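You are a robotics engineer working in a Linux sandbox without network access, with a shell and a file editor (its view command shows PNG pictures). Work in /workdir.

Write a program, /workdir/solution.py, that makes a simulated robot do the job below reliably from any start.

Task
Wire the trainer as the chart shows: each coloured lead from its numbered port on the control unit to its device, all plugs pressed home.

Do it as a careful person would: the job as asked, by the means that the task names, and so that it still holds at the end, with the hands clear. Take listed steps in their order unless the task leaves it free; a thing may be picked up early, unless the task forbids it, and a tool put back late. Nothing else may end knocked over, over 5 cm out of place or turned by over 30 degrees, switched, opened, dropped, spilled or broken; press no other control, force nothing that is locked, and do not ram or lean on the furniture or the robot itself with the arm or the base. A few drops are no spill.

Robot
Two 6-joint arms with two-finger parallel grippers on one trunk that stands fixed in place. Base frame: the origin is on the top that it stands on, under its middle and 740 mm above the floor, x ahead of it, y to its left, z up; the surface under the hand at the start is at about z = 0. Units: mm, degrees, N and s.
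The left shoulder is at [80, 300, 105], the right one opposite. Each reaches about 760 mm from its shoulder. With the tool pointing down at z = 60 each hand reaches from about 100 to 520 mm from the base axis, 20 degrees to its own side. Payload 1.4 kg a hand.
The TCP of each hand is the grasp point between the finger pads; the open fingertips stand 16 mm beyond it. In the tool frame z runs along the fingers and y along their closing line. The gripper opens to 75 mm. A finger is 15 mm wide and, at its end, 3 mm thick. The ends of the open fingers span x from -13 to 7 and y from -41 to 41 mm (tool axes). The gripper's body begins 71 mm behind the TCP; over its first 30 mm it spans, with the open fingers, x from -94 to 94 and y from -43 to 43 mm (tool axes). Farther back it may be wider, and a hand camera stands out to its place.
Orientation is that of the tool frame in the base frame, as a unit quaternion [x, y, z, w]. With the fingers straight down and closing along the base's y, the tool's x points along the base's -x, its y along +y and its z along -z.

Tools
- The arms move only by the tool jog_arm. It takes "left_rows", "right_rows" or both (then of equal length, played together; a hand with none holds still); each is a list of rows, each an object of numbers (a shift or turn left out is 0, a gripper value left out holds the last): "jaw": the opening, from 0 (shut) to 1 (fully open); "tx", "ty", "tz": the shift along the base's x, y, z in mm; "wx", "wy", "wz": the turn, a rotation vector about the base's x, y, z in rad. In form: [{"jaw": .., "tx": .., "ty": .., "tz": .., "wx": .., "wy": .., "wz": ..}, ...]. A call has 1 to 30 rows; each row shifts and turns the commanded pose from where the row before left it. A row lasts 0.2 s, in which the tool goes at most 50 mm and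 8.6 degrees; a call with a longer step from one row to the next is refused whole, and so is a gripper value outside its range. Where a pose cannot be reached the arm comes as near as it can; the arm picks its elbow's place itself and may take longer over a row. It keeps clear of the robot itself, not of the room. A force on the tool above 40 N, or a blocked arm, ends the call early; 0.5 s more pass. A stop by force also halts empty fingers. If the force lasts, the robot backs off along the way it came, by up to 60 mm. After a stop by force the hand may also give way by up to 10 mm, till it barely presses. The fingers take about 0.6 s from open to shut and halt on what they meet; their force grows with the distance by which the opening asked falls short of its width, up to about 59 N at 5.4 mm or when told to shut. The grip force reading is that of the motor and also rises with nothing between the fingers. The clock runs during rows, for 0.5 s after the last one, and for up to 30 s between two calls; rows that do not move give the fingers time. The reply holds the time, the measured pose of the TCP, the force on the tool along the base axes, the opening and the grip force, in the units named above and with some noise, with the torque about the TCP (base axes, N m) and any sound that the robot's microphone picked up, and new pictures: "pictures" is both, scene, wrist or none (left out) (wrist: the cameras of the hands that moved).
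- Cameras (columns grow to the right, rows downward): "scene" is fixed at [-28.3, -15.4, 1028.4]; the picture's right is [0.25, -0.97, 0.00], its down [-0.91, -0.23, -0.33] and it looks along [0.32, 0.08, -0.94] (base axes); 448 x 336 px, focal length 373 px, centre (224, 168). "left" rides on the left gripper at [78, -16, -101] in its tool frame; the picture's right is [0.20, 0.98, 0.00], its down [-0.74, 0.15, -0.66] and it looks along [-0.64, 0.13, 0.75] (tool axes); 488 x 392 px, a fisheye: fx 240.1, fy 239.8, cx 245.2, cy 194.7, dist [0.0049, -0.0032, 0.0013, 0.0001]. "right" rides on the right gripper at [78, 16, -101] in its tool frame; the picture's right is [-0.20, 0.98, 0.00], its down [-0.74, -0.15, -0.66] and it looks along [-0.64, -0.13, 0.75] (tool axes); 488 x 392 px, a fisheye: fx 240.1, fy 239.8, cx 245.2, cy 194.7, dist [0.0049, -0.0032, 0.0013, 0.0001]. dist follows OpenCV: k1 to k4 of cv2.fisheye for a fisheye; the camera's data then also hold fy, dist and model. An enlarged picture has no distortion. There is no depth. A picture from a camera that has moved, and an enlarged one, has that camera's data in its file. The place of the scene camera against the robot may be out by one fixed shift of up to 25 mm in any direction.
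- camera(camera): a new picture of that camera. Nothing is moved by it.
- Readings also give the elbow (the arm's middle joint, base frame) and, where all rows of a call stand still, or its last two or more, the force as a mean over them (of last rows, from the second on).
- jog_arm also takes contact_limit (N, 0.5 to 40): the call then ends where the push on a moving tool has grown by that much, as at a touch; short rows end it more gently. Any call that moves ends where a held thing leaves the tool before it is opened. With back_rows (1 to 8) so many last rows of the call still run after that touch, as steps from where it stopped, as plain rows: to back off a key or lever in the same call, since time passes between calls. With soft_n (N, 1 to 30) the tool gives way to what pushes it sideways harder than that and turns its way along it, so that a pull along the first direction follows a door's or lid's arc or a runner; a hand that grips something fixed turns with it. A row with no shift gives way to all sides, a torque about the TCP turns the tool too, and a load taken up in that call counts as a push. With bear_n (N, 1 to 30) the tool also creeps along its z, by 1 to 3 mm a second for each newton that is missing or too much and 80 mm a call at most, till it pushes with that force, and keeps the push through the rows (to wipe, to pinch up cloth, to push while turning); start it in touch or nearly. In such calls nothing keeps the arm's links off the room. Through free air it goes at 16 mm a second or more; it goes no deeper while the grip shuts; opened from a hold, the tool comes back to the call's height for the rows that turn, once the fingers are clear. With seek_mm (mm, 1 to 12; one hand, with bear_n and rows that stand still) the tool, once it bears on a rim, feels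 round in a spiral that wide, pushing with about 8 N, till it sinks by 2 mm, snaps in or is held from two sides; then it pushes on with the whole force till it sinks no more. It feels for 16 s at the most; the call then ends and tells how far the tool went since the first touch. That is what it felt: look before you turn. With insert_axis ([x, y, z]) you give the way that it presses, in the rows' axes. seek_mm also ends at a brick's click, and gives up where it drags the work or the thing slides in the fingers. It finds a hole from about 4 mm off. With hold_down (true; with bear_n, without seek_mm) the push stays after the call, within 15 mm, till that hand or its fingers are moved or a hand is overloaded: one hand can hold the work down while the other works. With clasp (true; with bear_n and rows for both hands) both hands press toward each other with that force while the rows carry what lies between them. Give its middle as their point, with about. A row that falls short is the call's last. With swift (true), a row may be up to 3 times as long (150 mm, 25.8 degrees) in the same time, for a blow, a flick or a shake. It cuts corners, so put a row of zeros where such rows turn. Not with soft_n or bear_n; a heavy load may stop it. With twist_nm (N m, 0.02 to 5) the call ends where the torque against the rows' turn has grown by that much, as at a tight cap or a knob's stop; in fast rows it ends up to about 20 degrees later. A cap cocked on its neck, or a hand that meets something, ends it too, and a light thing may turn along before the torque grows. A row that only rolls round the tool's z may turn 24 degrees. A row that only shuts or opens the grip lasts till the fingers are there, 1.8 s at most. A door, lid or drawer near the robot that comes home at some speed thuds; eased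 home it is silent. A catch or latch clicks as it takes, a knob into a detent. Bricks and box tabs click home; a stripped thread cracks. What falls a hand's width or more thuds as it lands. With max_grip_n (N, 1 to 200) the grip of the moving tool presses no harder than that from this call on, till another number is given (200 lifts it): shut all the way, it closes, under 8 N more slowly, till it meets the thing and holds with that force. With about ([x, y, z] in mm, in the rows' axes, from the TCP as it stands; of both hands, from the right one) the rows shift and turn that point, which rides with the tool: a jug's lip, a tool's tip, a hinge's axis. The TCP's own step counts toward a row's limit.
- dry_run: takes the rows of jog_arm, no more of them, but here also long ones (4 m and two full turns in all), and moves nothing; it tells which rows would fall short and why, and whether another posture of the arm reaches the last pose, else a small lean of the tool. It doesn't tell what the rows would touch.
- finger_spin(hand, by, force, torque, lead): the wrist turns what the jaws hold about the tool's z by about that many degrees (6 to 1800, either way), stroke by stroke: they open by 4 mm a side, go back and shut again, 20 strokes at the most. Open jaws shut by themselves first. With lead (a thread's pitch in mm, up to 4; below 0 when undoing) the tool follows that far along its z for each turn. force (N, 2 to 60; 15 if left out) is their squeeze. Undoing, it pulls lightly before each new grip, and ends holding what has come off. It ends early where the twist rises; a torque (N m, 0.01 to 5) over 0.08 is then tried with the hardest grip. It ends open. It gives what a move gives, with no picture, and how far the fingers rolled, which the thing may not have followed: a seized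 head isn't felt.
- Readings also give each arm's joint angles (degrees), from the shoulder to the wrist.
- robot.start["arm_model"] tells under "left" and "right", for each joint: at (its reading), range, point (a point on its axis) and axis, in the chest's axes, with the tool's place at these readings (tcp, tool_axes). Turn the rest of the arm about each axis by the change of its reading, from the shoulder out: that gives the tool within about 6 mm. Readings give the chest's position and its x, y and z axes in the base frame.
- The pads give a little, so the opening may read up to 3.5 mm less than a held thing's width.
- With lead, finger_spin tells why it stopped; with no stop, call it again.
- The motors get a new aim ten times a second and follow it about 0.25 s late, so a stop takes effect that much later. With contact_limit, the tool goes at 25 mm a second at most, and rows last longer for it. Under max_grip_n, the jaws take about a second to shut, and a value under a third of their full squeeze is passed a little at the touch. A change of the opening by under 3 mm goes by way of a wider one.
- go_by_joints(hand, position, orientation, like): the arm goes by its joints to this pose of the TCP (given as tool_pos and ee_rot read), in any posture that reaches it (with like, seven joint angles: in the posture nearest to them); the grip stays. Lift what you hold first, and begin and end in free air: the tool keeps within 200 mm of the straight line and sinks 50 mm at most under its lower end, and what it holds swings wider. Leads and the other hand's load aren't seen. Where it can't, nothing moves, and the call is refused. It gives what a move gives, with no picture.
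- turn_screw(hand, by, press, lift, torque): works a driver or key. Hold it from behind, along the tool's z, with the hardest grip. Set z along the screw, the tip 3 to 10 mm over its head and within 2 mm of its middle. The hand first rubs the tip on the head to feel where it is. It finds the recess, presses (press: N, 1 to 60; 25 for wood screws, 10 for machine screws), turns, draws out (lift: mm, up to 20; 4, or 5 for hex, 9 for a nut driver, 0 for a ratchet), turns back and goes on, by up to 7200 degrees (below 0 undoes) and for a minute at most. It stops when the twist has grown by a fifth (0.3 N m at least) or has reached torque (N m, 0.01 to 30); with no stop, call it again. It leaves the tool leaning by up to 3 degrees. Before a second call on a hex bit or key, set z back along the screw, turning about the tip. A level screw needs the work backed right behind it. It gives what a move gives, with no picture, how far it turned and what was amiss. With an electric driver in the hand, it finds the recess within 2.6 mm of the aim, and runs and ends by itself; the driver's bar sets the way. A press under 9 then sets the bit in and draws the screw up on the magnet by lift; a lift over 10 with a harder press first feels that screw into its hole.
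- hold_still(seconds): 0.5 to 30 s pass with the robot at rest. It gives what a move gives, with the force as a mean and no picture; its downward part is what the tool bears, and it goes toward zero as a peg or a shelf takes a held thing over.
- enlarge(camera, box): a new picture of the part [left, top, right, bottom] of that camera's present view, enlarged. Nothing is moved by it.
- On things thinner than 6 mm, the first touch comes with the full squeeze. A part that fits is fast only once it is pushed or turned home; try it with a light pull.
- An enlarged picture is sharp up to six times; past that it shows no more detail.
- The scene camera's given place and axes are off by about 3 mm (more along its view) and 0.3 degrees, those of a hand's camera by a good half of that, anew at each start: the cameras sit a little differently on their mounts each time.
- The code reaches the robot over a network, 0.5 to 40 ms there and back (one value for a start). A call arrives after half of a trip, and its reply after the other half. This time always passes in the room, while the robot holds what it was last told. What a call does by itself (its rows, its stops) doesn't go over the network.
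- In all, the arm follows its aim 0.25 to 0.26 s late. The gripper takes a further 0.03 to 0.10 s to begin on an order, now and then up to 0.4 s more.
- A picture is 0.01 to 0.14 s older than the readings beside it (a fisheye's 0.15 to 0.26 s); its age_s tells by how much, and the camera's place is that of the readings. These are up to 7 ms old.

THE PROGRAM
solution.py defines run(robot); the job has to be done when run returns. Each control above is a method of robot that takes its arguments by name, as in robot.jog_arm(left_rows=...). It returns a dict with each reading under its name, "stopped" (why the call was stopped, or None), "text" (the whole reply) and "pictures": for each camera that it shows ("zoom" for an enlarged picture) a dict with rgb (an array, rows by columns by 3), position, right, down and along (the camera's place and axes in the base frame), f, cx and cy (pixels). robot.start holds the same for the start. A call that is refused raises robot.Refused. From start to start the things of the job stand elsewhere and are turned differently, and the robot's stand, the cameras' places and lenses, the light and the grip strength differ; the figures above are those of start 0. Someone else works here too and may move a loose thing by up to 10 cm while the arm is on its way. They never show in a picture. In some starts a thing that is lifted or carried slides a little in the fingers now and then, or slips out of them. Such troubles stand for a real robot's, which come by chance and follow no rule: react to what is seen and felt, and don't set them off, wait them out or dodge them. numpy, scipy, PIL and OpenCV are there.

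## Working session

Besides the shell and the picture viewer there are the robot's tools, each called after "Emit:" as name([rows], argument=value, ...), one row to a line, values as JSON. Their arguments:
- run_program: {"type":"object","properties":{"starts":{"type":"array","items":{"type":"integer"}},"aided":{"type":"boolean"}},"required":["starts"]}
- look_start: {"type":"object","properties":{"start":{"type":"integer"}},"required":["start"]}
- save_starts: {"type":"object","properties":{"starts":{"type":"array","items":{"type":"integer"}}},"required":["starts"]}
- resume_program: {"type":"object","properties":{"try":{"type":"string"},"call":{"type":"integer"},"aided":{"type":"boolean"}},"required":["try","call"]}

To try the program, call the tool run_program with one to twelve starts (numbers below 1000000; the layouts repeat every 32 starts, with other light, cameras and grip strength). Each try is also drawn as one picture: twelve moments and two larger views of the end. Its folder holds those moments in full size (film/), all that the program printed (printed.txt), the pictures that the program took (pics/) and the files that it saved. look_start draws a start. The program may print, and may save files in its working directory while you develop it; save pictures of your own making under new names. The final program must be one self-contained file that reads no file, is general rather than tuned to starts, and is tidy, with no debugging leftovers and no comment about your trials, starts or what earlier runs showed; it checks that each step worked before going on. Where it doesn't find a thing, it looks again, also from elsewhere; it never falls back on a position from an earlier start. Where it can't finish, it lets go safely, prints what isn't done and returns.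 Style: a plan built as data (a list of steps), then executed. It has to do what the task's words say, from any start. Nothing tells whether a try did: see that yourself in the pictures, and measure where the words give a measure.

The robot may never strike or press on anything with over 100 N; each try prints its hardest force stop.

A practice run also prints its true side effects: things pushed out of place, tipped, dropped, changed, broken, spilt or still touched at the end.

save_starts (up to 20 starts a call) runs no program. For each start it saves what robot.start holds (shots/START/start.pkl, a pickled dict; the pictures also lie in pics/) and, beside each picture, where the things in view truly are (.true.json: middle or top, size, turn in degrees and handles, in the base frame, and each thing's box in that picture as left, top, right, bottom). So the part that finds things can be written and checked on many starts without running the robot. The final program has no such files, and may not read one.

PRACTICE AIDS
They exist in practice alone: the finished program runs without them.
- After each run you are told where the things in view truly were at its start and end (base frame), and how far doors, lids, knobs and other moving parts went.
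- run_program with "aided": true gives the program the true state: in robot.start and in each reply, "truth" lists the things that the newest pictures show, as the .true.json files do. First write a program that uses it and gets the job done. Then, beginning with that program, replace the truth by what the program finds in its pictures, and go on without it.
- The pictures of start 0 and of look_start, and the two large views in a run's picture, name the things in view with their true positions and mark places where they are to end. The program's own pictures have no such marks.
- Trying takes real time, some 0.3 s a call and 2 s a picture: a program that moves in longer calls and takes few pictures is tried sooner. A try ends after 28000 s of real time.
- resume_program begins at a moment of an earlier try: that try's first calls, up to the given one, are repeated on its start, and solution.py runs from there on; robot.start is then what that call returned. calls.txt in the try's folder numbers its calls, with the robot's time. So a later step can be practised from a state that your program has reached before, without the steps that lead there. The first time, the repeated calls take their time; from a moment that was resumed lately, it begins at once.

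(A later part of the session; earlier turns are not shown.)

```bash
cd /workdir && ls src tools && cat src/a_base.py src/b_face.py
```

```text
src:
a_base.py
b_face.py
c_arm.py
d_plug.py
e_hand.py

tools:
__pycache__
ba0.py
ba1.py
build.py
cam.py
core.py
dev.py
kin.py
lay.py
ld.py
mont.py
rec.py
t_b.py
t_det.py
t_dq.py
t_lock.py
t_p.py
t_r.py
x.py
x_common.py
x_fing.py
"""Wires the trainer as its chart shows.

The hands' readings are degrees and millimetres off, so each hand measures its true pose with its own
camera against the trainer's front face. Unless said otherwise, poses are 4 x 4 matrices in the trainer
frame: origin on the table under the middle of the four ports, x into the face, y to the left, z up.
"""
import itertools

import cv2
import numpy as np
from scipy.spatial.transform import Rotation

CHART = [("red", "1", "MOTOR"), ("yellow", "2", "BEAM"), ("blue", "3", "VALVE"), ("green", "4", "COLOUR")]
SOCKET_Y = {"BEAM": 280.0, "COLOUR": 175.0, "1": 69.0, "2": 23.0, "3": -23.0, "4": -69.0,
            "MOTOR": -175.0, "VALVE": -280.0}
SOCKET_Z = 34.0
HOLE_R, RING_INNER_R, RING_OUTER_R = 3.25, 5.9, 10.4


# ---------------------------------------------------------------- geometry

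def frame(rotation=np.eye(3), origin=(0, 0, 0)):
    result = np.eye(4)
    result[:3, :3], result[:3, 3] = rotation, origin
    return result


def turn(vector):
    return cv2.Rodrigues(np.asarray(vector, float))[0]


def turn_vector(rotation):
    return Rotation.from_matrix(rotation).as_rotvec()


def placed(x=0.0, y=0.0, z=0.0, yaw=0.0, pitch=0.0, roll=0.0):
    return frame(Rotation.from_euler("ZYX", [yaw, pitch, roll], degrees=True).as_matrix(), (x, y, z))


def inverse(pose):
    return frame(pose[:3, :3].T, -pose[:3, :3].T @ pose[:3, 3])


def carry(pose, points):
    return np.asarray(points, float) @ pose[:3, :3].T + pose[:3, 3]


def shifted(pose, step):
    """The pose moved by step[:3] and turned about its own origin by step[3:]."""
    step = np.r_[step, np.zeros(6 - len(step))]
    return frame(turn(step[3:]) @ pose[:3, :3], pose[:3, 3] + step[:3])


def step_between(a, b):
    return np.r_[b[:3, 3] - a[:3, 3], turn_vector(b[:3, :3] @ a[:3, :3].T)]


def yaw_of(pose):
    return np.degrees(np.arctan2(pose[1, 0], pose[0, 0]))


def unit(vectors):
    return vectors / (np.linalg.norm(vectors, axis=-1, keepdims=True) + 1e-12)


# ---------------------------------------------------------------- pictures

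class Picture:
    """One picture with its lens. Points are given in the camera's frame."""

    def __init__(self, data, balance=None):
        rgb = np.asarray(data["rgb"], np.float32)
        if balance is None:
            lit = rgb[(rgb.min(2) > 50) & (rgb.max(2) < 245)]
            balance = 1 / np.median(lit / lit.mean(1, keepdims=True), axis=0) if len(lit) else np.ones(3, np.float32)
        self.balance, self.rgb = balance, rgb * balance
        self.grey = cv2.GaussianBlur(self.rgb.mean(2), (0, 0), 0.6)
        self.size = np.array(self.rgb.shape[1::-1])
        self.focal = np.array([data["f"], data.get("fy", data["f"])])
        self.centre = np.array([data["cx"], data["cy"]])
        self.dist = data["dist"] if data.get("model") == "fisheye" else None
        axes = Rotation.from_matrix(np.array([data["right"], data["down"], data["along"]]).T)
        self.reading = frame(axes.as_matrix(), data["position"])

    def project(self, points):
        if self.dist is None:
            scale = 1 / np.maximum(points[..., 2], 1.0)
        else:
            radius = np.hypot(points[..., 0], points[..., 1]) + 1e-9
            angle = np.arctan2(radius, points[..., 2])
            scale = angle * np.polyval(np.r_[self.dist[::-1], 1.0], angle ** 2) / radius
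        return points[..., :2] * scale[..., None] * self.focal + self.centre

    def shows(self, pixels, margin=2):
        inside = ((pixels > margin) & (pixels < self.size - margin)).all(-1)
        if self.dist is not None:
            inside &= np.linalg.norm((pixels - self.centre) / self.focal, axis=-1) < 1.03
        return inside

    @staticmethod
    def sample(image, pixels, interpolation=cv2.INTER_LINEAR):
        grid = np.clip(pixels - 0.5, -9, 4000).astype(np.float32)
        return cv2.remap(image, grid[..., 0], grid[..., 1], interpolation, borderMode=cv2.BORDER_REPLICATE)


def find_edges(picture, image, points, normals, tangents, reach, least):
    """Looks up to `reach` mm across model edges for the steepest rise of a grey image along the normals,
    or for the steepest change of a coloured one.

    Returns the pixels found, the edges' normals in the picture, pixels per mm and which were found.
    """
    pixels = picture.project(points)
    along = picture.project(points + 0.05 * tangents) - pixels
    across = unit(np.c_[-along[:, 1], along[:, 0]])
    scale = ((picture.project(points + 0.05 * normals) - pixels) * across).sum(1) / 0.05
    across *= np.sign(scale)[:, None]
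    scale = np.abs(scale) + 1e-6
    spacing = np.maximum(reach * scale, 1.5) / 10
    line = pixels[:, None] + across[:, None] * (spacing[:, None] * np.arange(-12, 13))[..., None]
    profile = picture.sample(image, line, cv2.INTER_CUBIC)
    if profile.ndim == 3:
        profile = (profile * unit(profile[:, -4:].mean(1) - profile[:, :4].mean(1))[:, None]).sum(2)
    rise = (profile[:, 2:] - profile[:, :-2]) / (2 * spacing[:, None])
    rows, peak = np.arange(len(points)), rise[:, 1:-1].argmax(1) + 1
    before, top, after = rise[rows, peak - 1], rise[rows, peak], rise[rows, peak + 1]
    found = (top > least) & (top >= before) & (top >= after) & picture.shows(line).all(1)
    offset = peak - 11 + np.clip((before - after) / (2 * (before - 2 * top + after) - 1e-9), -1, 1)
    return pixels + across * (offset * spacing)[:, None], across, scale, found


def robust_fit(misfit, covariance, start=None, worth=1.0, rounds=4):
    """Gauss-Newton with a prior round zero. Misfits are in units of their noise, and outliers fade.

    Returns the best step, the misfits that are left, and the step's covariance.
    """
    root = np.linalg.cholesky(covariance)
    x = np.zeros(len(root)) if start is None else np.linalg.solve(root, start)
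    for _ in range(rounds):
        now = misfit(root @ x)
        slope = np.stack([(misfit(root @ (x + d)) - now) / 1e-3 for d in np.eye(len(x)) * 1e-3], 1)
        weighted = worth * slope.T / (1 + (now / 2) ** 2) ** 2
        normal = weighted @ slope + np.eye(len(x))
        x = x - np.linalg.solve(normal, weighted @ now + x)
    return root @ x, misfit(root @ x), root @ np.linalg.inv(normal) @ root.T


# ---------------------------------------------------------------- the trainer's face

def face_labels():
    """Each label as middle y, middle z, half width and half height."""
    labels = {"unit": (0.0, SOCKET_Z + 47.9, 45.0, 7.0)}
    for name, y in SOCKET_Y.items():
        labels[name] = (y, SOCKET_Z + 22.9, 8.5, 8.5) if name.isdigit() else (y, SOCKET_Z + 25.9, 36.0, 7.0)
    return labels


def face_edges():
    """Points on the outlines of holes, rings and labels, with normals that point to the brighter side."""
    points, normals, wide = [], [], []
    for name, y in SOCKET_Y.items():
        circles = [(HOLE_R, 1, 12)]
        if name not in ("COLOUR", "BEAM"):
            circles += [(RING_INNER_R, 1, 14), (RING_OUTER_R, -1, 24)]
        for radius, side, count in circles:
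            for angle in np.arange(count) * 2 * np.pi / count:
                way = np.array([0, np.cos(angle), np.sin(angle)])
                points.append((0, y, SOCKET_Z) + radius * way)
                normals.append(side * way)
                wide.append(radius != RING_INNER_R)
    for name, (y, z, width, height) in face_labels().items():
        if name == "COLOUR":
            continue
        for side in (-1, 1):
            across = np.linspace(-1, 1, 6 if name.isdigit() else 14) * (width - 1.5)
            upward = np.linspace(-1, 1, 6) * (height - 1.5)
            points += [(0, y + d, z + side * height) for d in across] + [(0, y + side * width, z + d) for d in upward]
            normals += [(0, 0, -side)] * len(across) + [(0, -side, 0)] * len(upward)
            wide += [True] * (len(across) + len(upward))
    return np.array(points, float), np.array(normals, float), np.array(wide)


def face_contrast(rgb, valid):
    """Fine brightness contrast and coarse yellow-blue contrast of a flattened picture."""
    def blurred(image, width):
        return cv2.GaussianBlur(image * valid, (0, 0), width) / (cv2.GaussianBlur(valid, (0, 0), width) + 1e-3)
    level = np.log(rgb + 25)
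    fine = blurred(level.mean(2), 0.7) - blurred(level.mean(2), 3)
    fine /= np.sqrt(blurred(fine ** 2, 5)) + 0.06
    tint = level[..., 0] - level[..., 2]
    return np.dstack([fine, np.clip(tint - np.median(tint), -0.8, 0.8) * 0.4]).astype(np.float32) * valid[..., None]


def face_grid(margin_y=0, margin_z=0):
    """Points 2 mm apart on the plane of the face."""
    y, z = np.meshgrid(np.arange(324 + margin_y, -325 - margin_y, -2.0), np.arange(94 + margin_z, 11 - margin_z, -2.0))
    return np.stack([0 * y, y, z], -1)


def face_pattern():
    """How the face looks from the front, and which points of face_grid belong to it."""
    _, y, z = np.moveaxis(face_grid(), -1, 0)
    rgb, solid = np.full(y.shape + (3,), 130, np.float32), np.zeros(y.shape, np.float32)
    paints = {"BEAM": (170, 130, 15), "COLOUR": (165, 165, 165), "MOTOR": (35, 35, 35), "VALVE": (25, 65, 120)}
    for middle, width, top, paint in [(0, 99, 92, (85, 88, 92))] + [(SOCKET_Y[n], 39, 71, p) for n, p in paints.items()]:
        box = (abs(y - middle) < width) & (z < top)
        rgb[box], solid[box] = paint, 1
    for middle, level, width, height in face_labels().values():
        rgb[(abs(y - middle) < width) & (abs(z - level) < height)] = 170
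        rgb[(abs(y - middle) < 0.65 * width - 2) & (abs(z - level) < 0.65 * height)] = 105
    for middle in SOCKET_Y.values():
        radius = np.hypot(y - middle, z - SOCKET_Z)
        rgb[(radius > RING_INNER_R) & (radius < RING_OUTER_R)] = 150
        rgb[radius < HOLE_R] = 40
    return face_contrast(rgb, solid), solid


FACE_POINTS, FACE_NORMALS, FACE_WIDE = face_edges()
FACE_PATTERN, FACE_SOLID = face_pattern()


def match_face(picture, hidden, guesses, margin_y, margin_z):
    """Slides the face's pattern over the picture from each guess; gives the camera poses, best first."""
    grid, rated = face_grid(margin_y, margin_z), []
    smooth = cv2.GaussianBlur(picture.rgb, (0, 0), 0.7)
    for guess in guesses:
        pixels = picture.project(carry(inverse(guess), grid))
        valid = picture.shows(pixels) * (1 - picture.sample(hidden, pixels))
        seen = face_contrast(picture.sample(smooth, pixels), valid.astype(np.float32))
        score = cv2.matchTemplate(seen, FACE_PATTERN, cv2.TM_CCORR)
        energy = cv2.matchTemplate((seen ** 2).sum(2), FACE_SOLID, cv2.TM_CCORR)
        score /= np.sqrt(np.abs(energy) + 100)
        row, column = np.unravel_index(score.argmax(), score.shape)
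        rated.append((score.max(), shifted(guess, [0, 2 * column - margin_y, 2 * row - margin_z])))
    return [camera for _, camera in sorted(rated, key=lambda entry: -entry[0])]


def fit_face(pictures, hidden, expected, covariance, camera, reaches):
    """Fits the camera's pose, from `camera` on, to the face's edges in pictures taken from one place.

    Returns the pose, its covariance, how many edge points agree with it, and their share of those in view.
    """
    for reach in reaches:
        chosen = FACE_WIDE | (reach < 1.6)
        points, normals = FACE_POINTS[chosen], FACE_NORMALS[chosen]
        local = carry(inverse(camera), points)
        ways = normals @ camera[:3, :3], np.cross(normals, [1, 0, 0]) @ camera[:3, :3]
        unseen = pictures[0].sample(hidden, pictures[0].project(local)[None])[0] < 0.01
        matches, in_view = [], 0
        for picture in sorted(pictures, key=lambda p: -p.focal[0]):
            pixels, across, scale, found = find_edges(picture, picture.grey, local, *ways, reach, 1.5)
            shown = unseen & picture.shows(picture.project(local), 6) & (scale > 0.25)
            unseen, in_view, use = unseen & ~shown, in_view + shown.sum(), shown & found
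            noise = np.hypot(0.3, 0.35 * max(reach - 0.6, 0) * scale)
            matches.append((picture, points[use], pixels[use], across[use] / noise[use, None]))

        def misfit(step):
            back = inverse(shifted(expected, step))
            return np.concatenate([((picture.project(carry(back, model)) - pixels) * across).sum(1)
                                   for picture, model, pixels, across in matches])
        step, rest, left = robust_fit(misfit, covariance, step_between(expected, camera), 0.3, 3)
        camera = shifted(expected, step)
    agreeing = int((abs(rest) < 2).sum())
    return camera, left, agreeing, agreeing / max(1, in_view)
```

```bash
cd /workdir && cat src/c_arm.py src/d_plug.py src/e_hand.py
```

```text
# ---------------------------------------------------------------- the arms

JOINTS = [0, 1, 3, 4, 5, 6]
DEAD_BAND = np.radians([0.45, 1.15, 1.0, 0.8, 0.8, 0.7])
PLAY = np.radians([0.18, 0.1, 0.1, 0.09, 0.1, 0.06])
STIFFNESS = 1000 * np.array([80, 80, 80, 10, 10, 10.0])
FULL_OPENING = 75.0
ROW_KEYS = ("tx", "ty", "tz", "wx", "wy", "wz")


def tool_pose(x, y, z, yaw=0.0, tilt=30.0):
    """Fingers down, closing across the heading `yaw`, and swung ahead by `tilt`."""
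    return placed(x, y, z, yaw, 180 - tilt)


class Arm:
    """Kinematics and motion of one arm. Poses are in the base frame, as the motors read them."""

    def __init__(self, robot, side):
        self.robot, self.side = robot, side
        model, chest = robot.start["arm_model"][side], np.array(robot.start["chest position"])
        self.zero = np.radians(model["at"])[JOINTS]
        self.limits = np.radians(model["range"])[JOINTS]
        self.pivots = np.array(model["point"])[JOINTS] + chest
        self.axes = unit(np.array(model["axis"])[JOINTS])
        self.home = frame(Rotation.from_matrix(np.array(model["tool_axes"]).T).as_matrix(), model["tcp"] + chest)
        self.mount = inverse(self.home) @ Picture(robot.start["pictures"][side]).reading
        self.joints = self.zero
        self.note(robot.start)
        self.aim = self.motors
        self.lead = np.array([-DEAD_BAND, DEAD_BAND])

    def forward(self, joints):
        """The tool's pose and its Jacobian."""
        link, pivots, axes = np.eye(4), [], []
        for pivot, axis, angle in zip(self.pivots, self.axes, joints - self.zero):
            pivots.append(carry(link, pivot))
            axes.append(link[:3, :3] @ axis)
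            rotation = turn(axis * angle)
            link = link @ frame(rotation, pivot - rotation @ pivot)
        pose = link @ self.home
        return pose, np.r_[np.cross(axes, pose[:3, 3] - pivots).T, np.transpose(axes)]

    def solve(self, pose, joints=None):
        """Joint angles for a pose of the tool, and by how many mm they miss it."""
        joints = np.array(self.zero if joints is None else joints)
        weights = np.array([1, 1, 1, 200, 200, 200.0])
        for _ in range(40):
            reached, slope = self.forward(joints)
            miss, slope = step_between(reached, pose) * weights, slope * weights[:, None]
            if np.linalg.norm(miss) < 1e-3:
                break
            change = np.linalg.solve(slope.T @ slope + 20 * np.eye(6), slope.T @ miss)
            joints = np.clip(joints + change * min(1, 0.4 / (abs(change).max() + 1e-9)), *self.limits.T)
        return joints, np.linalg.norm(miss)

    def note(self, reply):
        pose = frame(Rotation.from_quat(reply[self.side + "_ee_rot"]).as_matrix(), reply[self.side + "_tool_pos"])
        self.motors = self.solve(pose, np.radians(reply[self.side + "_joint angles"])[JOINTS])[0]
        self.joints = np.clip(self.joints, self.motors - PLAY, self.motors + PLAY)
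        self.opening = reply[self.side + "_grip_width"]
        self.force = np.array(reply[self.side + "_wrist_force"])
        self.reply = reply

    def play(self, rows, **options):
        for first in range(0, len(rows), 30):
            self.note(self.robot.jog_arm(**{self.side + "_rows": rows[first:first + 30]}, **options))
            if self.reply["stopped"]:
                self.aim = self.motors
                return False
        return True

    def glide(self, aims, stride=25.0, rest=2, opening=None, **options):
        """Moves the aim in straight lines through the poses of these joint angles, `stride` mm a row."""
        rows = []
        for aim in aims:
            step = step_between(self.forward(self.aim)[0], self.forward(aim)[0])
            count = int(max(np.linalg.norm(step[:3]), 240 * np.linalg.norm(step[3:])) / stride) + 1
            rows += [dict(zip(ROW_KEYS, (step / count).tolist())) for _ in range(count)]
            self.aim = np.array(aim)
        rows += [{"tx": 0.0} for _ in range(rest)]
        if opening is not None:
            rows[0]["jaw"] = opening / FULL_OPENING
        return self.play(rows, **options)

    def led(self, joints, since):
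        """The aim that brings the joints from `since` to these angles against their friction."""
        share = np.clip((joints - since) / np.radians(0.4) + 0.5, 0, 1)
        return joints + self.lead[0] + share * (self.lead[1] - self.lead[0])

    def steer(self, joints, stride=25.0, **options):
        """One move to these joint angles. Learns from it by how much the aim has to lead each joint."""
        before = self.joints
        if not self.glide([self.led(joints, before)], stride, 2, **options):
            return False
        lag = np.clip(self.aim - self.joints, -2.5 * DEAD_BAND, 2.5 * DEAD_BAND)
        for way, sign in enumerate((-1, 1)):
            self.lead[way] += 0.35 * (lag - self.lead[way]) * (sign * (self.joints - before) > np.radians(0.7))
        return True


# ---------------------------------------------------------------- plugs

HUES = {"red": 2.0, "yellow": 47.0, "green": 135.0, "blue": 218.0}
BODY_HALF, BODY_LENGTH, BODY_ROUND = 7.5, 30.0, 3.0
PIN_LENGTH, BOOT_LENGTH = 10.0, 11.0


def body_points():
    """The surface of a plug's body. A plug's frame lies in the body's middle, with x along the pin."""
    ways = np.unique(unit(np.array(list(itertools.product((0, 0.5, 1), repeat=3))[1:])).round(6), axis=0)
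    corner = np.array([BODY_LENGTH / 2, BODY_HALF, BODY_HALF]) + BODY_ROUND * (ways - 1)
    return np.vstack([corner * signs for signs in itertools.product((-1, 1), repeat=3)])


def round_points(*rings):
    """The surface of a round part of a plug, from pairs of x and radius."""
    angles = np.arange(24) * np.pi / 12
    return np.vstack([np.c_[np.full(24, x), radius * np.cos(angles), radius * np.sin(angles)] for x, radius in rings])


BODY = body_points()
BOOT = round_points((-BODY_LENGTH / 2, 4.3), (-BODY_LENGTH / 2 - BOOT_LENGTH, 2.9))


def likeness(picture, colour):
    """How much of a lead's colour each pixel has, whatever its shade: from 0 to 1."""
    hue, _, value = cv2.split(cv2.cvtColor(picture.rgb, cv2.COLOR_RGB2HSV))
    chroma = value - picture.rgb.min(2)
    off = abs((hue - HUES[colour] + 180) % 360 - 180)
    share = np.clip((chroma / (value + 25) - 0.08) / 0.27, 0, 1) * np.clip((30 - off) / 12, 0, 1)
    return cv2.GaussianBlur(share, (0, 0), 0.6)


def cover(shape, points):
    """A mask of the points' convex hull."""
    mask = np.zeros(shape, np.float32)
    cv2.fillConvexPoly(mask, cv2.convexHull(np.clip(16 * points, -2e5, 2e5).astype(np.int32)), 1, shift=4)
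    return mask


def outline(pose, surface, spacing=1.0):
    """Points of a convex part's outline as a camera sees it in `pose`, with inward normals and tangents."""
    seen = carry(pose, surface)
    order = cv2.convexHull((1000 * seen[:, :2] / seen[:, 2:]).astype(np.float32), returnPoints=False)[:, 0]
    corners = surface[np.r_[order, order[0]]]
    sight = unit(corners - inverse(pose)[:3, 3])
    run = np.r_[0, np.cumsum(np.linalg.norm(np.cross(np.diff(corners, axis=0), sight[1:]), axis=1) + 1e-6)]
    stops = np.arange(0, run[-1], spacing)
    side = np.searchsorted(run, stops, "right") - 1
    tangents = np.diff(corners, axis=0)[side]
    points = corners[side] + tangents * ((stops - run[side]) / np.diff(run)[side])[:, None]
    normals = unit(np.cross(tangents, sight[side]))
    normals *= np.sign(((surface.mean(0) - points) * normals).sum(1))[:, None]
    return points, normals, np.cross(sight[side], normals)


def lying_plugs(picture, camera, colour, around=(-200, 0), span=(260, 680)):
    """The plugs of one colour that lie on the table, each as its rating (about 1 if clearly seen) and pose."""
    x, y = np.meshgrid(*[middle + np.arange(-half, half) for middle, half in zip(around, span)])
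    pixels = picture.project(carry(inverse(camera), np.stack([x, y, 0 * x + BODY_HALF], -1)))
    valid = (picture.shows(pixels) * (x < 4)).astype(np.float32)
    tint = picture.sample(likeness(picture, colour), pixels) * valid
    value = picture.sample(picture.rgb.max(2), pixels)
    dark = np.clip(2.2 - 3.2 * value / np.median(value[valid > 0]), 0, 1) * valid * (1 - tint)
    left, found, window = tint.copy(), [], (80, 80)
    for _ in range(5):
        _, thickest, _, (column, row) = cv2.minMaxLoc(cv2.GaussianBlur(left, (0, 0), 5)[50:-50, 50:-50])
        if thickest < 0.5:
            break
        near = np.s_[row:row + 100, column:column + 100]
        middle = np.array([x[0, column + 50], y[row + 50, 0]])

        def shadow(pose, surface):
            rays = carry(pose, surface) - camera[:3, 3]
            return cover(window, camera[:2, 3] + rays[:, :2] * (BODY_HALF - camera[2, 3]) / rays[:, 2:] - middle + 40)
        rated = []
        for yaw in range(-180, 180, 10):
            pose = placed(*middle, BODY_HALF, yaw)
            body, boot = shadow(pose, BODY), shadow(pose, BOOT)
            if (camera[:2, 3] - middle) @ pose[:2, 0] > 0:
                boot *= 1 - body
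            body *= 1 - boot
            rim = cv2.dilate(body, np.ones((7, 7))) - body
            score = cv2.matchTemplate(left[near], body / body.sum() - 0.7 * rim / rim.sum(), cv2.TM_CCORR)
            score += 0.3 * cv2.matchTemplate(dark[near], boot / (boot.sum() + 8), cv2.TM_CCORR)
            _, best, _, at = cv2.minMaxLoc(score)
            rated.append((best, at, shifted(pose, np.subtract(at, 10)), body))
        best, at, pose, body = max(rated, key=lambda entry: entry[0])
        left[near][at[1]:at[1] + 80, at[0]:at[0] + 80] *= 1 - cv2.dilate(body, np.ones((5, 5)))
        left[row + 46:row + 55, column + 46:column + 55] = 0
        found.append((best, pose))
    return found


def plug_edges(pose, held):
    """The outlines of a plug's body and boot that a camera sees when the plug has this pose before it."""
    body, boot = outline(pose, BODY, 0.7), outline(pose, BOOT, 0.7)
    eye = inverse(pose)[:3, 3]
    rays = body[0][:, None] + unit(eye - body[0])[:, None] * np.arange(1, 40)[:, None]
    behind = (rays[..., 0] < -BODY_LENGTH / 2) & (rays[..., 0] > -45)
    clear = ~(behind & (np.linalg.norm(rays[..., 1:], axis=2) < 4.6)).any(1)
    if held:
        clear &= (body[0][:, 0] < -11.5) | (abs(body[0][:, 1]) < 4.6)
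    rays = boot[0][:, None] + unit(eye - boot[0])[:, None] * np.arange(1, 40)[:, None]
    bare = ~(abs(rays) < (BODY_LENGTH / 2, BODY_HALF, BODY_HALF)).all(2).any(1) & (boot[0][:, 0] > -25)
    return [np.vstack([a[clear], b[bare]]) for a, b in zip(body, boot)]


def fit_plug(picture, expected, spread, held, start=None, reaches=(2.5, 1.8, 1.2, 0.8, 0.5, 0.4)):
    """Fits a plug's pose before the camera to its outlines. `spread` is the doubt in the plug's own axes.

    Returns the pose and the share of its outlines that agree with it.
    """
    image = cv2.GaussianBlur(picture.rgb - 0.6 * picture.rgb.mean(2, keepdims=True), (0, 0), 1.0)
    covariance = np.diag(np.r_[spread[:3], np.radians(spread[3:])] ** 2)
    step = np.zeros(6) if start is None else start
    for reach in reaches:
        pose = expected @ shifted(np.eye(4), step)
        points, normals, tangents = plug_edges(pose, held)
        pixels, across, scale, found = find_edges(picture, image, carry(pose, points), normals @ pose[:3, :3].T,
                                                  tangents @ pose[:3, :3].T, reach, 0.8)
        across = across / np.hypot(0.4, (0.08 + 0.3 * (reach - 0.4)) * scale)[:, None]

        def misfit(trial):
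            model = picture.project(carry(expected @ shifted(np.eye(4), trial), points[found]))
            return ((model - pixels[found]) * across[found]).sum(1)
        step, rest, _ = robust_fit(misfit, covariance, step, 0.3, 3)
    return expected @ shifted(np.eye(4), step), (abs(rest) < 2).sum() / len(points)


# ---------------------------------------------------------------- the hands

FINGER_SECTIONS = [((7, -11), 5, 19), ((10, -28), 9, -14), ((10, -48), 28, -54), ((10, -48), 28, -75)]


class Hand(Arm):
    """An arm that keeps track of where its tool truly is in the trainer frame.

    A Kalman filter holds the trainer's pose in the base frame, each joint's offset and its sag under load.
    """

    def __init__(self, robot, side):
        super().__init__(robot, side)
        self.lens = Picture(robot.start["pictures"][side])
        self.trainer = None
        self.errors = np.zeros(18)
        self.doubt = np.diag(np.r_[[20.0] * 3, np.radians([0.7, 0.7, 3] + [2] * 6 + [1.5] * 6)] ** 2)
        self.seen_at = self.joints

    def offsets(self, joints, errors):
        pose, slope = self.forward(joints)
        weight = carry(pose, [-40, 0, -130]) - pose[:3, 3]
        load = (slope[2] + np.cross(slope[3:].T, weight)[:, 2]) / [400, 400, 300, 100, 100, 100]
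        return errors[6:12] + errors[12:] * load

    def tool(self, joints=None, errors=None):
        joints, errors = self.joints if joints is None else joints, self.errors if errors is None else errors
        return inverse(shifted(self.trainer, errors[:6])) @ self.forward(joints + self.offsets(joints, errors))[0]

    def joints_for(self, tool):
        """The joint readings at which the tool truly has this pose, and by how many mm they miss it."""
        joints, miss = self.solve(shifted(self.trainer, self.errors[:6]) @ tool, self.joints)
        return joints - self.offsets(joints - self.offsets(joints, self.errors), self.errors), miss

    def hidden(self):
        """Where the gripper hides the view of its camera."""
        parts = [[(x, side * (self.opening / 2 + y), z) for xs, thick, z in FINGER_SECTIONS[k:k + 2]
                  for x in xs for y in (-2, thick)] for side in (-1, 1) for k in range(3)]
        parts.append(list(itertools.product((8, -90), (-48, 48), (-60, -130))))
        mask = np.zeros(self.lens.grey.shape, np.float32)
        for corners in map(np.array, parts):
            pixels = self.lens.project(carry(inverse(self.mount), (corners[:, None] + corners).reshape(-1, 3) / 2))
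            cv2.fillConvexPoly(mask, cv2.convexHull(pixels.astype(np.int32)), 1)
        return mask

    def enlarge(self, middle, half, balance):
        left, top = np.clip(np.round(middle - half), 0, self.lens.size - 2 * half).astype(int).tolist()
        reply = self.robot.enlarge(camera=self.side, box=[left, top, left + 2 * half, top + 2 * half])
        return Picture(reply["pictures"]["zoom"], balance)

    def shoot(self):
        self.note(self.robot.jog_arm(**{self.side + "_rows": [{"tx": 0.0}]}, pictures="wrist"))
        return Picture(self.reply["pictures"][self.side])

    def find_trainer(self):
        whole = self.shoot()
        hidden = self.hidden()
        guesses = [placed(0, 0, SOCKET_Z, roll=roll) @ inverse(placed(x, 0, SOCKET_Z, yaw)) @ whole.reading
                   for x in range(380, 580, 20) for yaw in range(-12, 13, 4) for roll in (-4.5, -1.5, 1.5, 4.5)]
        loose = np.diag(np.r_[[20.0] * 3, np.radians([4] * 3)] ** 2)
        fits = [fit_face([whole], hidden, camera, loose, camera, (5, 4, 3, 2, 1.2, 0.7))
                for camera in match_face(whole, hidden, guesses, 200, 50)[:5]]
        camera, _, agreeing, share = max(fits, key=lambda fit: fit[2])
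        if agreeing < 120 or share < 0.5:
            return False
        trainer = whole.reading @ inverse(camera)
        self.trainer = placed(trainer[0, 3], trainer[1, 3], 0, yaw_of(trainer))
        return self.look(start=camera)

    def look(self, details=(), start=None):
        """Takes pictures, enlarged at the `details` (point, half width in pixels), and corrects the filter by them."""
        whole = self.shoot()
        hidden, expected = self.hidden(), self.tool() @ self.mount
        back = inverse(expected if start is None else start)
        pixels = whole.project(carry(back, FACE_POINTS))
        pixels = pixels[whole.shows(pixels) & (whole.sample(hidden, pixels[None])[0] == 0)]
        pixels = pixels[abs(pixels[:, 0] - whole.centre[0]) < 200]
        self.details = [self.enlarge(whole.project(carry(back, point)), half, whole.balance) for point, half in details]
        self.pictures = [whole]
        for _ in range(2):
            if len(pixels) > 15:
                near = abs(pixels[:, None] - pixels).max(2) < 66
                group = near[near.sum(1).argmax()]
                self.pictures.append(self.enlarge((pixels[group].min(0) + pixels[group].max(0)) / 2, 70, whole.balance))
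                pixels = pixels[~group]
        self.pictures += self.details

        moved = np.minimum(abs(self.joints - self.seen_at), 0.3)
        self.doubt[6:12, 6:12] += np.diag(np.radians(0.08) ** 2 + np.radians(0.4) ** 2 * moved / 0.3)
        self.seen_at = self.joints
        slope = np.stack([step_between(expected, self.tool(errors=self.errors + d) @ self.mount) / 1e-4
                          for d in np.eye(len(self.errors)) * 1e-4], 1)
        covariance = slope @ self.doubt @ slope.T
        fit = fit_face(self.pictures, hidden, expected, covariance, expected if start is None else start,
                       (4, 3, 2, 1.2, 0.7, 0.6))
        if fit[3] < 0.55:
            guesses = [shifted(expected, [x, 0, 0, roll, 0, yaw]) for x in (-10, 0, 10)
                       for roll in (-0.03, 0, 0.03) for yaw in (-0.03, 0, 0.03)]
            fit = max([fit] + [fit_face(self.pictures, hidden, expected, covariance, camera, (4, 3, 2, 1.2, 0.7, 0.6))
                               for camera in match_face(whole, hidden, guesses, 30, 24)[:2]], key=lambda f: f[2])
        camera, left, agreeing, share = fit
        self.debug = (self.side, self.joints, camera, left, agreeing, share, step_between(self.tool(), camera @ inverse(self.mount)))
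        if agreeing < 20 or share < 0.5:
            return False
        gain = self.doubt @ slope.T @ np.linalg.inv(covariance)
        for _ in range(2):
            self.errors = self.errors + gain @ step_between(self.tool() @ self.mount, camera)
        self.doubt -= gain @ (covariance - left) @ gain.T
        return True

    def go(self, *tools, stride=25.0, **options):
        """Moves through these poses of the tool, ending within a few mm of the last."""
        aims = [self.joints_for(tool)[0] for tool in tools]
        if len(aims) > 1 and not self.glide(aims[:-1], stride, 0, **options):
            return False
        return self.steer(aims[-1], stride, **options)

    def settle(self, tool, within=0.5, tries=6):
        """Brings the tool to this pose in spite of the joints' friction."""
        for _ in range(tries):
            miss = step_between(self.tool(), tool)
            if np.linalg.norm(miss[:3]) < within and np.linalg.norm(miss[3:]) < np.radians(1 + within):
                return True
            self.steer(self.joints_for(tool)[0], 12.0)
        return False
```

```bash
cd /workdir && cat tools/build.py tools/rec.py tools/x_common.py tools/ld.py; echo ------; cat tools/x.py | tail -80
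```

```text
import glob,sys
src=''.join(open(f).read() for f in sorted(glob.glob('/workdir/src/*.py')))
open('/workdir/tools/core.py','w').write(src)
if len(sys.argv)>1: open('/workdir/solution.py','w').write(src+(open(sys.argv[1]).read() if sys.argv[1]!='final' else ''))

import pickle, time
np.set_printoptions(precision=1,suppress=True,linewidth=200)
DEG=np.array([1,1,1,57.3,57.3,57.3])
class Rec:
    def __init__(s,r): s.r=r; s.start=r.start; s.Refused=r.Refused; s.log=[('start',{},r.start)]
    def __getattr__(s,n):
        def f(**kw):
            r=getattr(s.r,n)(**kw); s.log.append((n,kw,r)); return r
        return f
    def save(s): pickle.dump(s.log,open('log.pkl','wb'))
np.set_printoptions(precision=2)
def tr(rep,c):
    return [(t['centre'],t['yaw'],t['tilt']) for t in rep.get('truth',[]) if t['name']==c+' plug']
class X:
    def __init__(s,robot,c='red',sock='1',tilt=35,ahead=13):
        s.robot=robot; s.c=c; s.sock=np.array([0,SOCKET_Y[sock],34.])
        a=s.a=Hand(robot,'left'); a.glide([a.solve(tool_pose(270,150,220,0,20))[0]],rest=4,opening=40)
        a.find_trainer()
        T=max([T for r,T in lying_plugs(a.pictures[0],a.tool()@a.mount,c) if r>.7],key=lambda T:T[1,3])
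        def refine(T):
            a.look([(T[:3,3],42)]); cam=a.tool()@a.mount
            r,T=max(lying_plugs(a.details[0],cam,c,T[:2,3],(75,75)),key=lambda e:e[0])
            P,sh=fit_plug(a.details[0],inverse(cam)@T,[3,3,1,1,1,6],False); T=cam@P
            return placed(*T[:2,3],7.5,yaw_of(T))
        T=refine(T)
        G=lambda T,z:T@tool_pose(-ahead,0,z-7.5,0,tilt)
        a.go(G(T,55),opening=34); T=refine(T)
        a.go(G(T,19),stride=10); print('down',step_between(G(T,19),a.tool())*DEG,a.force)
        a.play([{'jaw':0.0},{'tx':0.0}])
        held=inverse(a.tool())@T; s.held=placed(held[0,3],0,held[2,3],0,tilt-180)
        a.go(G(T,60),stride=12); s.see('up')
    def see(s,n=None):
        a=s.a; b=carry(a.tool()@s.held,[25,0,0])
        a.look([((a.tool()@s.held)[:3,3],42)])
        P,sh=fit_plug(a.details[0],inverse(a.mount)@s.held,[3,1.5,3,1.5,6,1.5],True); s.held=a.mount@P
        W=a.tool()@s.held; e=carry(W,[25,0,0])-s.sock
        if n: print(n,'tip',e,'ypr',Rotation.from_matrix(W[:3,:3]).as_euler('ZYX',degrees=True),'held',s.held[:3,3],round(sh,2),a.force)
        return e
    def S(s,gap,o=0): return placed(*(s.sock+[-25-gap,0,0]+o))@inverse(s.held)
    def ff(s,q,F,M=(0,0,0)):
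        pose,J=s.a.forward(q); P=pose@s.held; f=P[:3,:3]@np.array(F,float)
        return J.T@np.r_[f,np.cross(carry(P,[25,0,0])-pose[:3,3],f)+P[:3,:3]@np.array(M,float)]/STIFFNESS
import sys,pickle,glob,json,time
sys.path.insert(0,'/workdir/tools')
from core import *
from mont import mont
np.set_printoptions(precision=2,suppress=True,linewidth=200)
DEG=np.array([1,1,1,57.3,57.3,57.3])
def pic(d):
    p=Picture.__new__(Picture); p.__dict__.update(d); return p
def bgr(p): return np.clip(p.rgb[...,::-1],0,255).astype(np.uint8)
def flip(im): return im[::-1,::-1].copy()
------

import pickle, time
np.set_printoptions(precision=1,suppress=True,linewidth=200)
DEG=np.array([1,1,1,57.3,57.3,57.3])
class Rec:
    def __init__(s,r): s.r=r; s.start=r.start; s.Refused=r.Refused; s.log=[('start',{},r.start)]
    def __getattr__(s,n):
        def f(**kw):
            r=getattr(s.r,n)(**kw); s.log.append((n,kw,r)); return r
        return f
    def save(s): pickle.dump(s.log,open('log.pkl','wb'))
np.set_printoptions(precision=2)
def tr(rep,c):
    return [(t['centre'],t['yaw'],t['tilt']) for t in rep.get('truth',[]) if t['name']==c+' plug']
class X:
    def __init__(s,robot,c='red',sock='1',tilt=35,ahead=13):
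        s.robot=robot; s.c=c; s.sock=np.array([0,SOCKET_Y[sock],34.])
        a=s.a=Hand(robot,'left'); a.glide([a.solve(tool_pose(270,150,220,0,20))[0]],rest=4,opening=40)
        a.find_trainer()
        T=max([T for r,T in lying_plugs(a.pictures[0],a.tool()@a.mount,c) if r>.7],key=lambda T:T[1,3])
        def refine(T):
            a.look([(T[:3,3],42)]); cam=a.tool()@a.mount
            r,T=max(lying_plugs(a.details[0],cam,c,T[:2,3],(75,75)),key=lambda e:e[0])
            P,sh=fit_plug(a.details[0],inverse(cam)@T,[3,3,1,1,1,6],False); T=cam@P
            return placed(*T[:2,3],7.5,yaw_of(T))
        T=refine(T)
        G=lambda T,z:T@tool_pose(-ahead,0,z-7.5,0,tilt)
        a.go(G(T,55),opening=34); T=refine(T)
        a.go(G(T,19),stride=10); print('down',step_between(G(T,19),a.tool())*DEG,a.force)
        a.play([{'jaw':0.0},{'tx':0.0}])
        held=inverse(a.tool())@T; s.held=placed(held[0,3],0,held[2,3],0,tilt-180)
        a.go(G(T,60),stride=12); s.see('up')
    def see(s,n=None):
        a=s.a; b=carry(a.tool()@s.held,[25,0,0])
        a.look([((a.tool()@s.held)[:3,3],42)])
        P,sh=fit_plug(a.details[0],inverse(a.mount)@s.held,[3,1.5,3,1.5,6,1.5],True); s.held=a.mount@P
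        W=a.tool()@s.held; e=carry(W,[25,0,0])-s.sock
        if n: print(n,'tip',e,'ypr',Rotation.from_matrix(W[:3,:3]).as_euler('ZYX',degrees=True),'held',s.held[:3,3],round(sh,2),a.force)
        return e
    def S(s,gap,o=0): return placed(*(s.sock+[-25-gap,0,0]+o))@inverse(s.held)
    def ff(s,q,F,M=(0,0,0)):
        pose,J=s.a.forward(q); P=pose@s.held; f=P[:3,:3]@np.array(F,float)
        return J.T@np.r_[f,np.cross(carry(P,[25,0,0])-pose[:3,3],f)+P[:3,:3]@np.array(M,float)]/STIFFNESS
def run(robot):
    a=Hand(robot,'left'); a.glide([a.solve(tool_pose(270,150,220,0,20))[0]],rest=4,opening=10)
    a.find_trainer()
    T=tool_pose(-17,175,42,0,42); P=inverse(T)@placed(-25,175,34)
    a.go(tool_pose(-45,175,70,0,42)); a.look(); a.go(tool_pose(-30,175,42,0,42)); a.look()
    def ff(q,F):
        pose,J=a.forward(q); W=pose@P; f=W[:3,0]*F
        return J.T@np.r_[f,np.cross(carry(W,[25,0,0])-pose[:3,3],f)]/STIFFNESS
    def test(name,Fs,stride,rest):
        a.go(tool_pose(-30,175,42,0,42),stride=20); a.go(T,stride=5); q=a.joints.copy(); out=[]
        for F in Fs:
            t=a.reply['time_s']; aim=q+ff(q,F); c=step_between(a.forward(a.motors)[0],a.forward(aim)[0])
            ok=a.glide([aim],stride=stride,rest=rest)
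            out.append(f"F{F} d{np.linalg.norm(c[:3]):.0f} t{a.reply['time_s']-t:.1f} "+(f"{a.force[0]},{a.force[2]}" if ok else a.reply['stopped'][11:17]+a.reply['stopped'][30:62]))
            if not ok: break
        print(name,' | '.join(out)); a.glide([q],stride=35)
    test('steps',range(6,30,2),35,2)
    test('steps0',range(6,30,2),35,0)
    for F in (12,16,20,24): test('fast',[F],35,0); test('fast+rest',[F],35,6); test('slow',[F],10,0)
```

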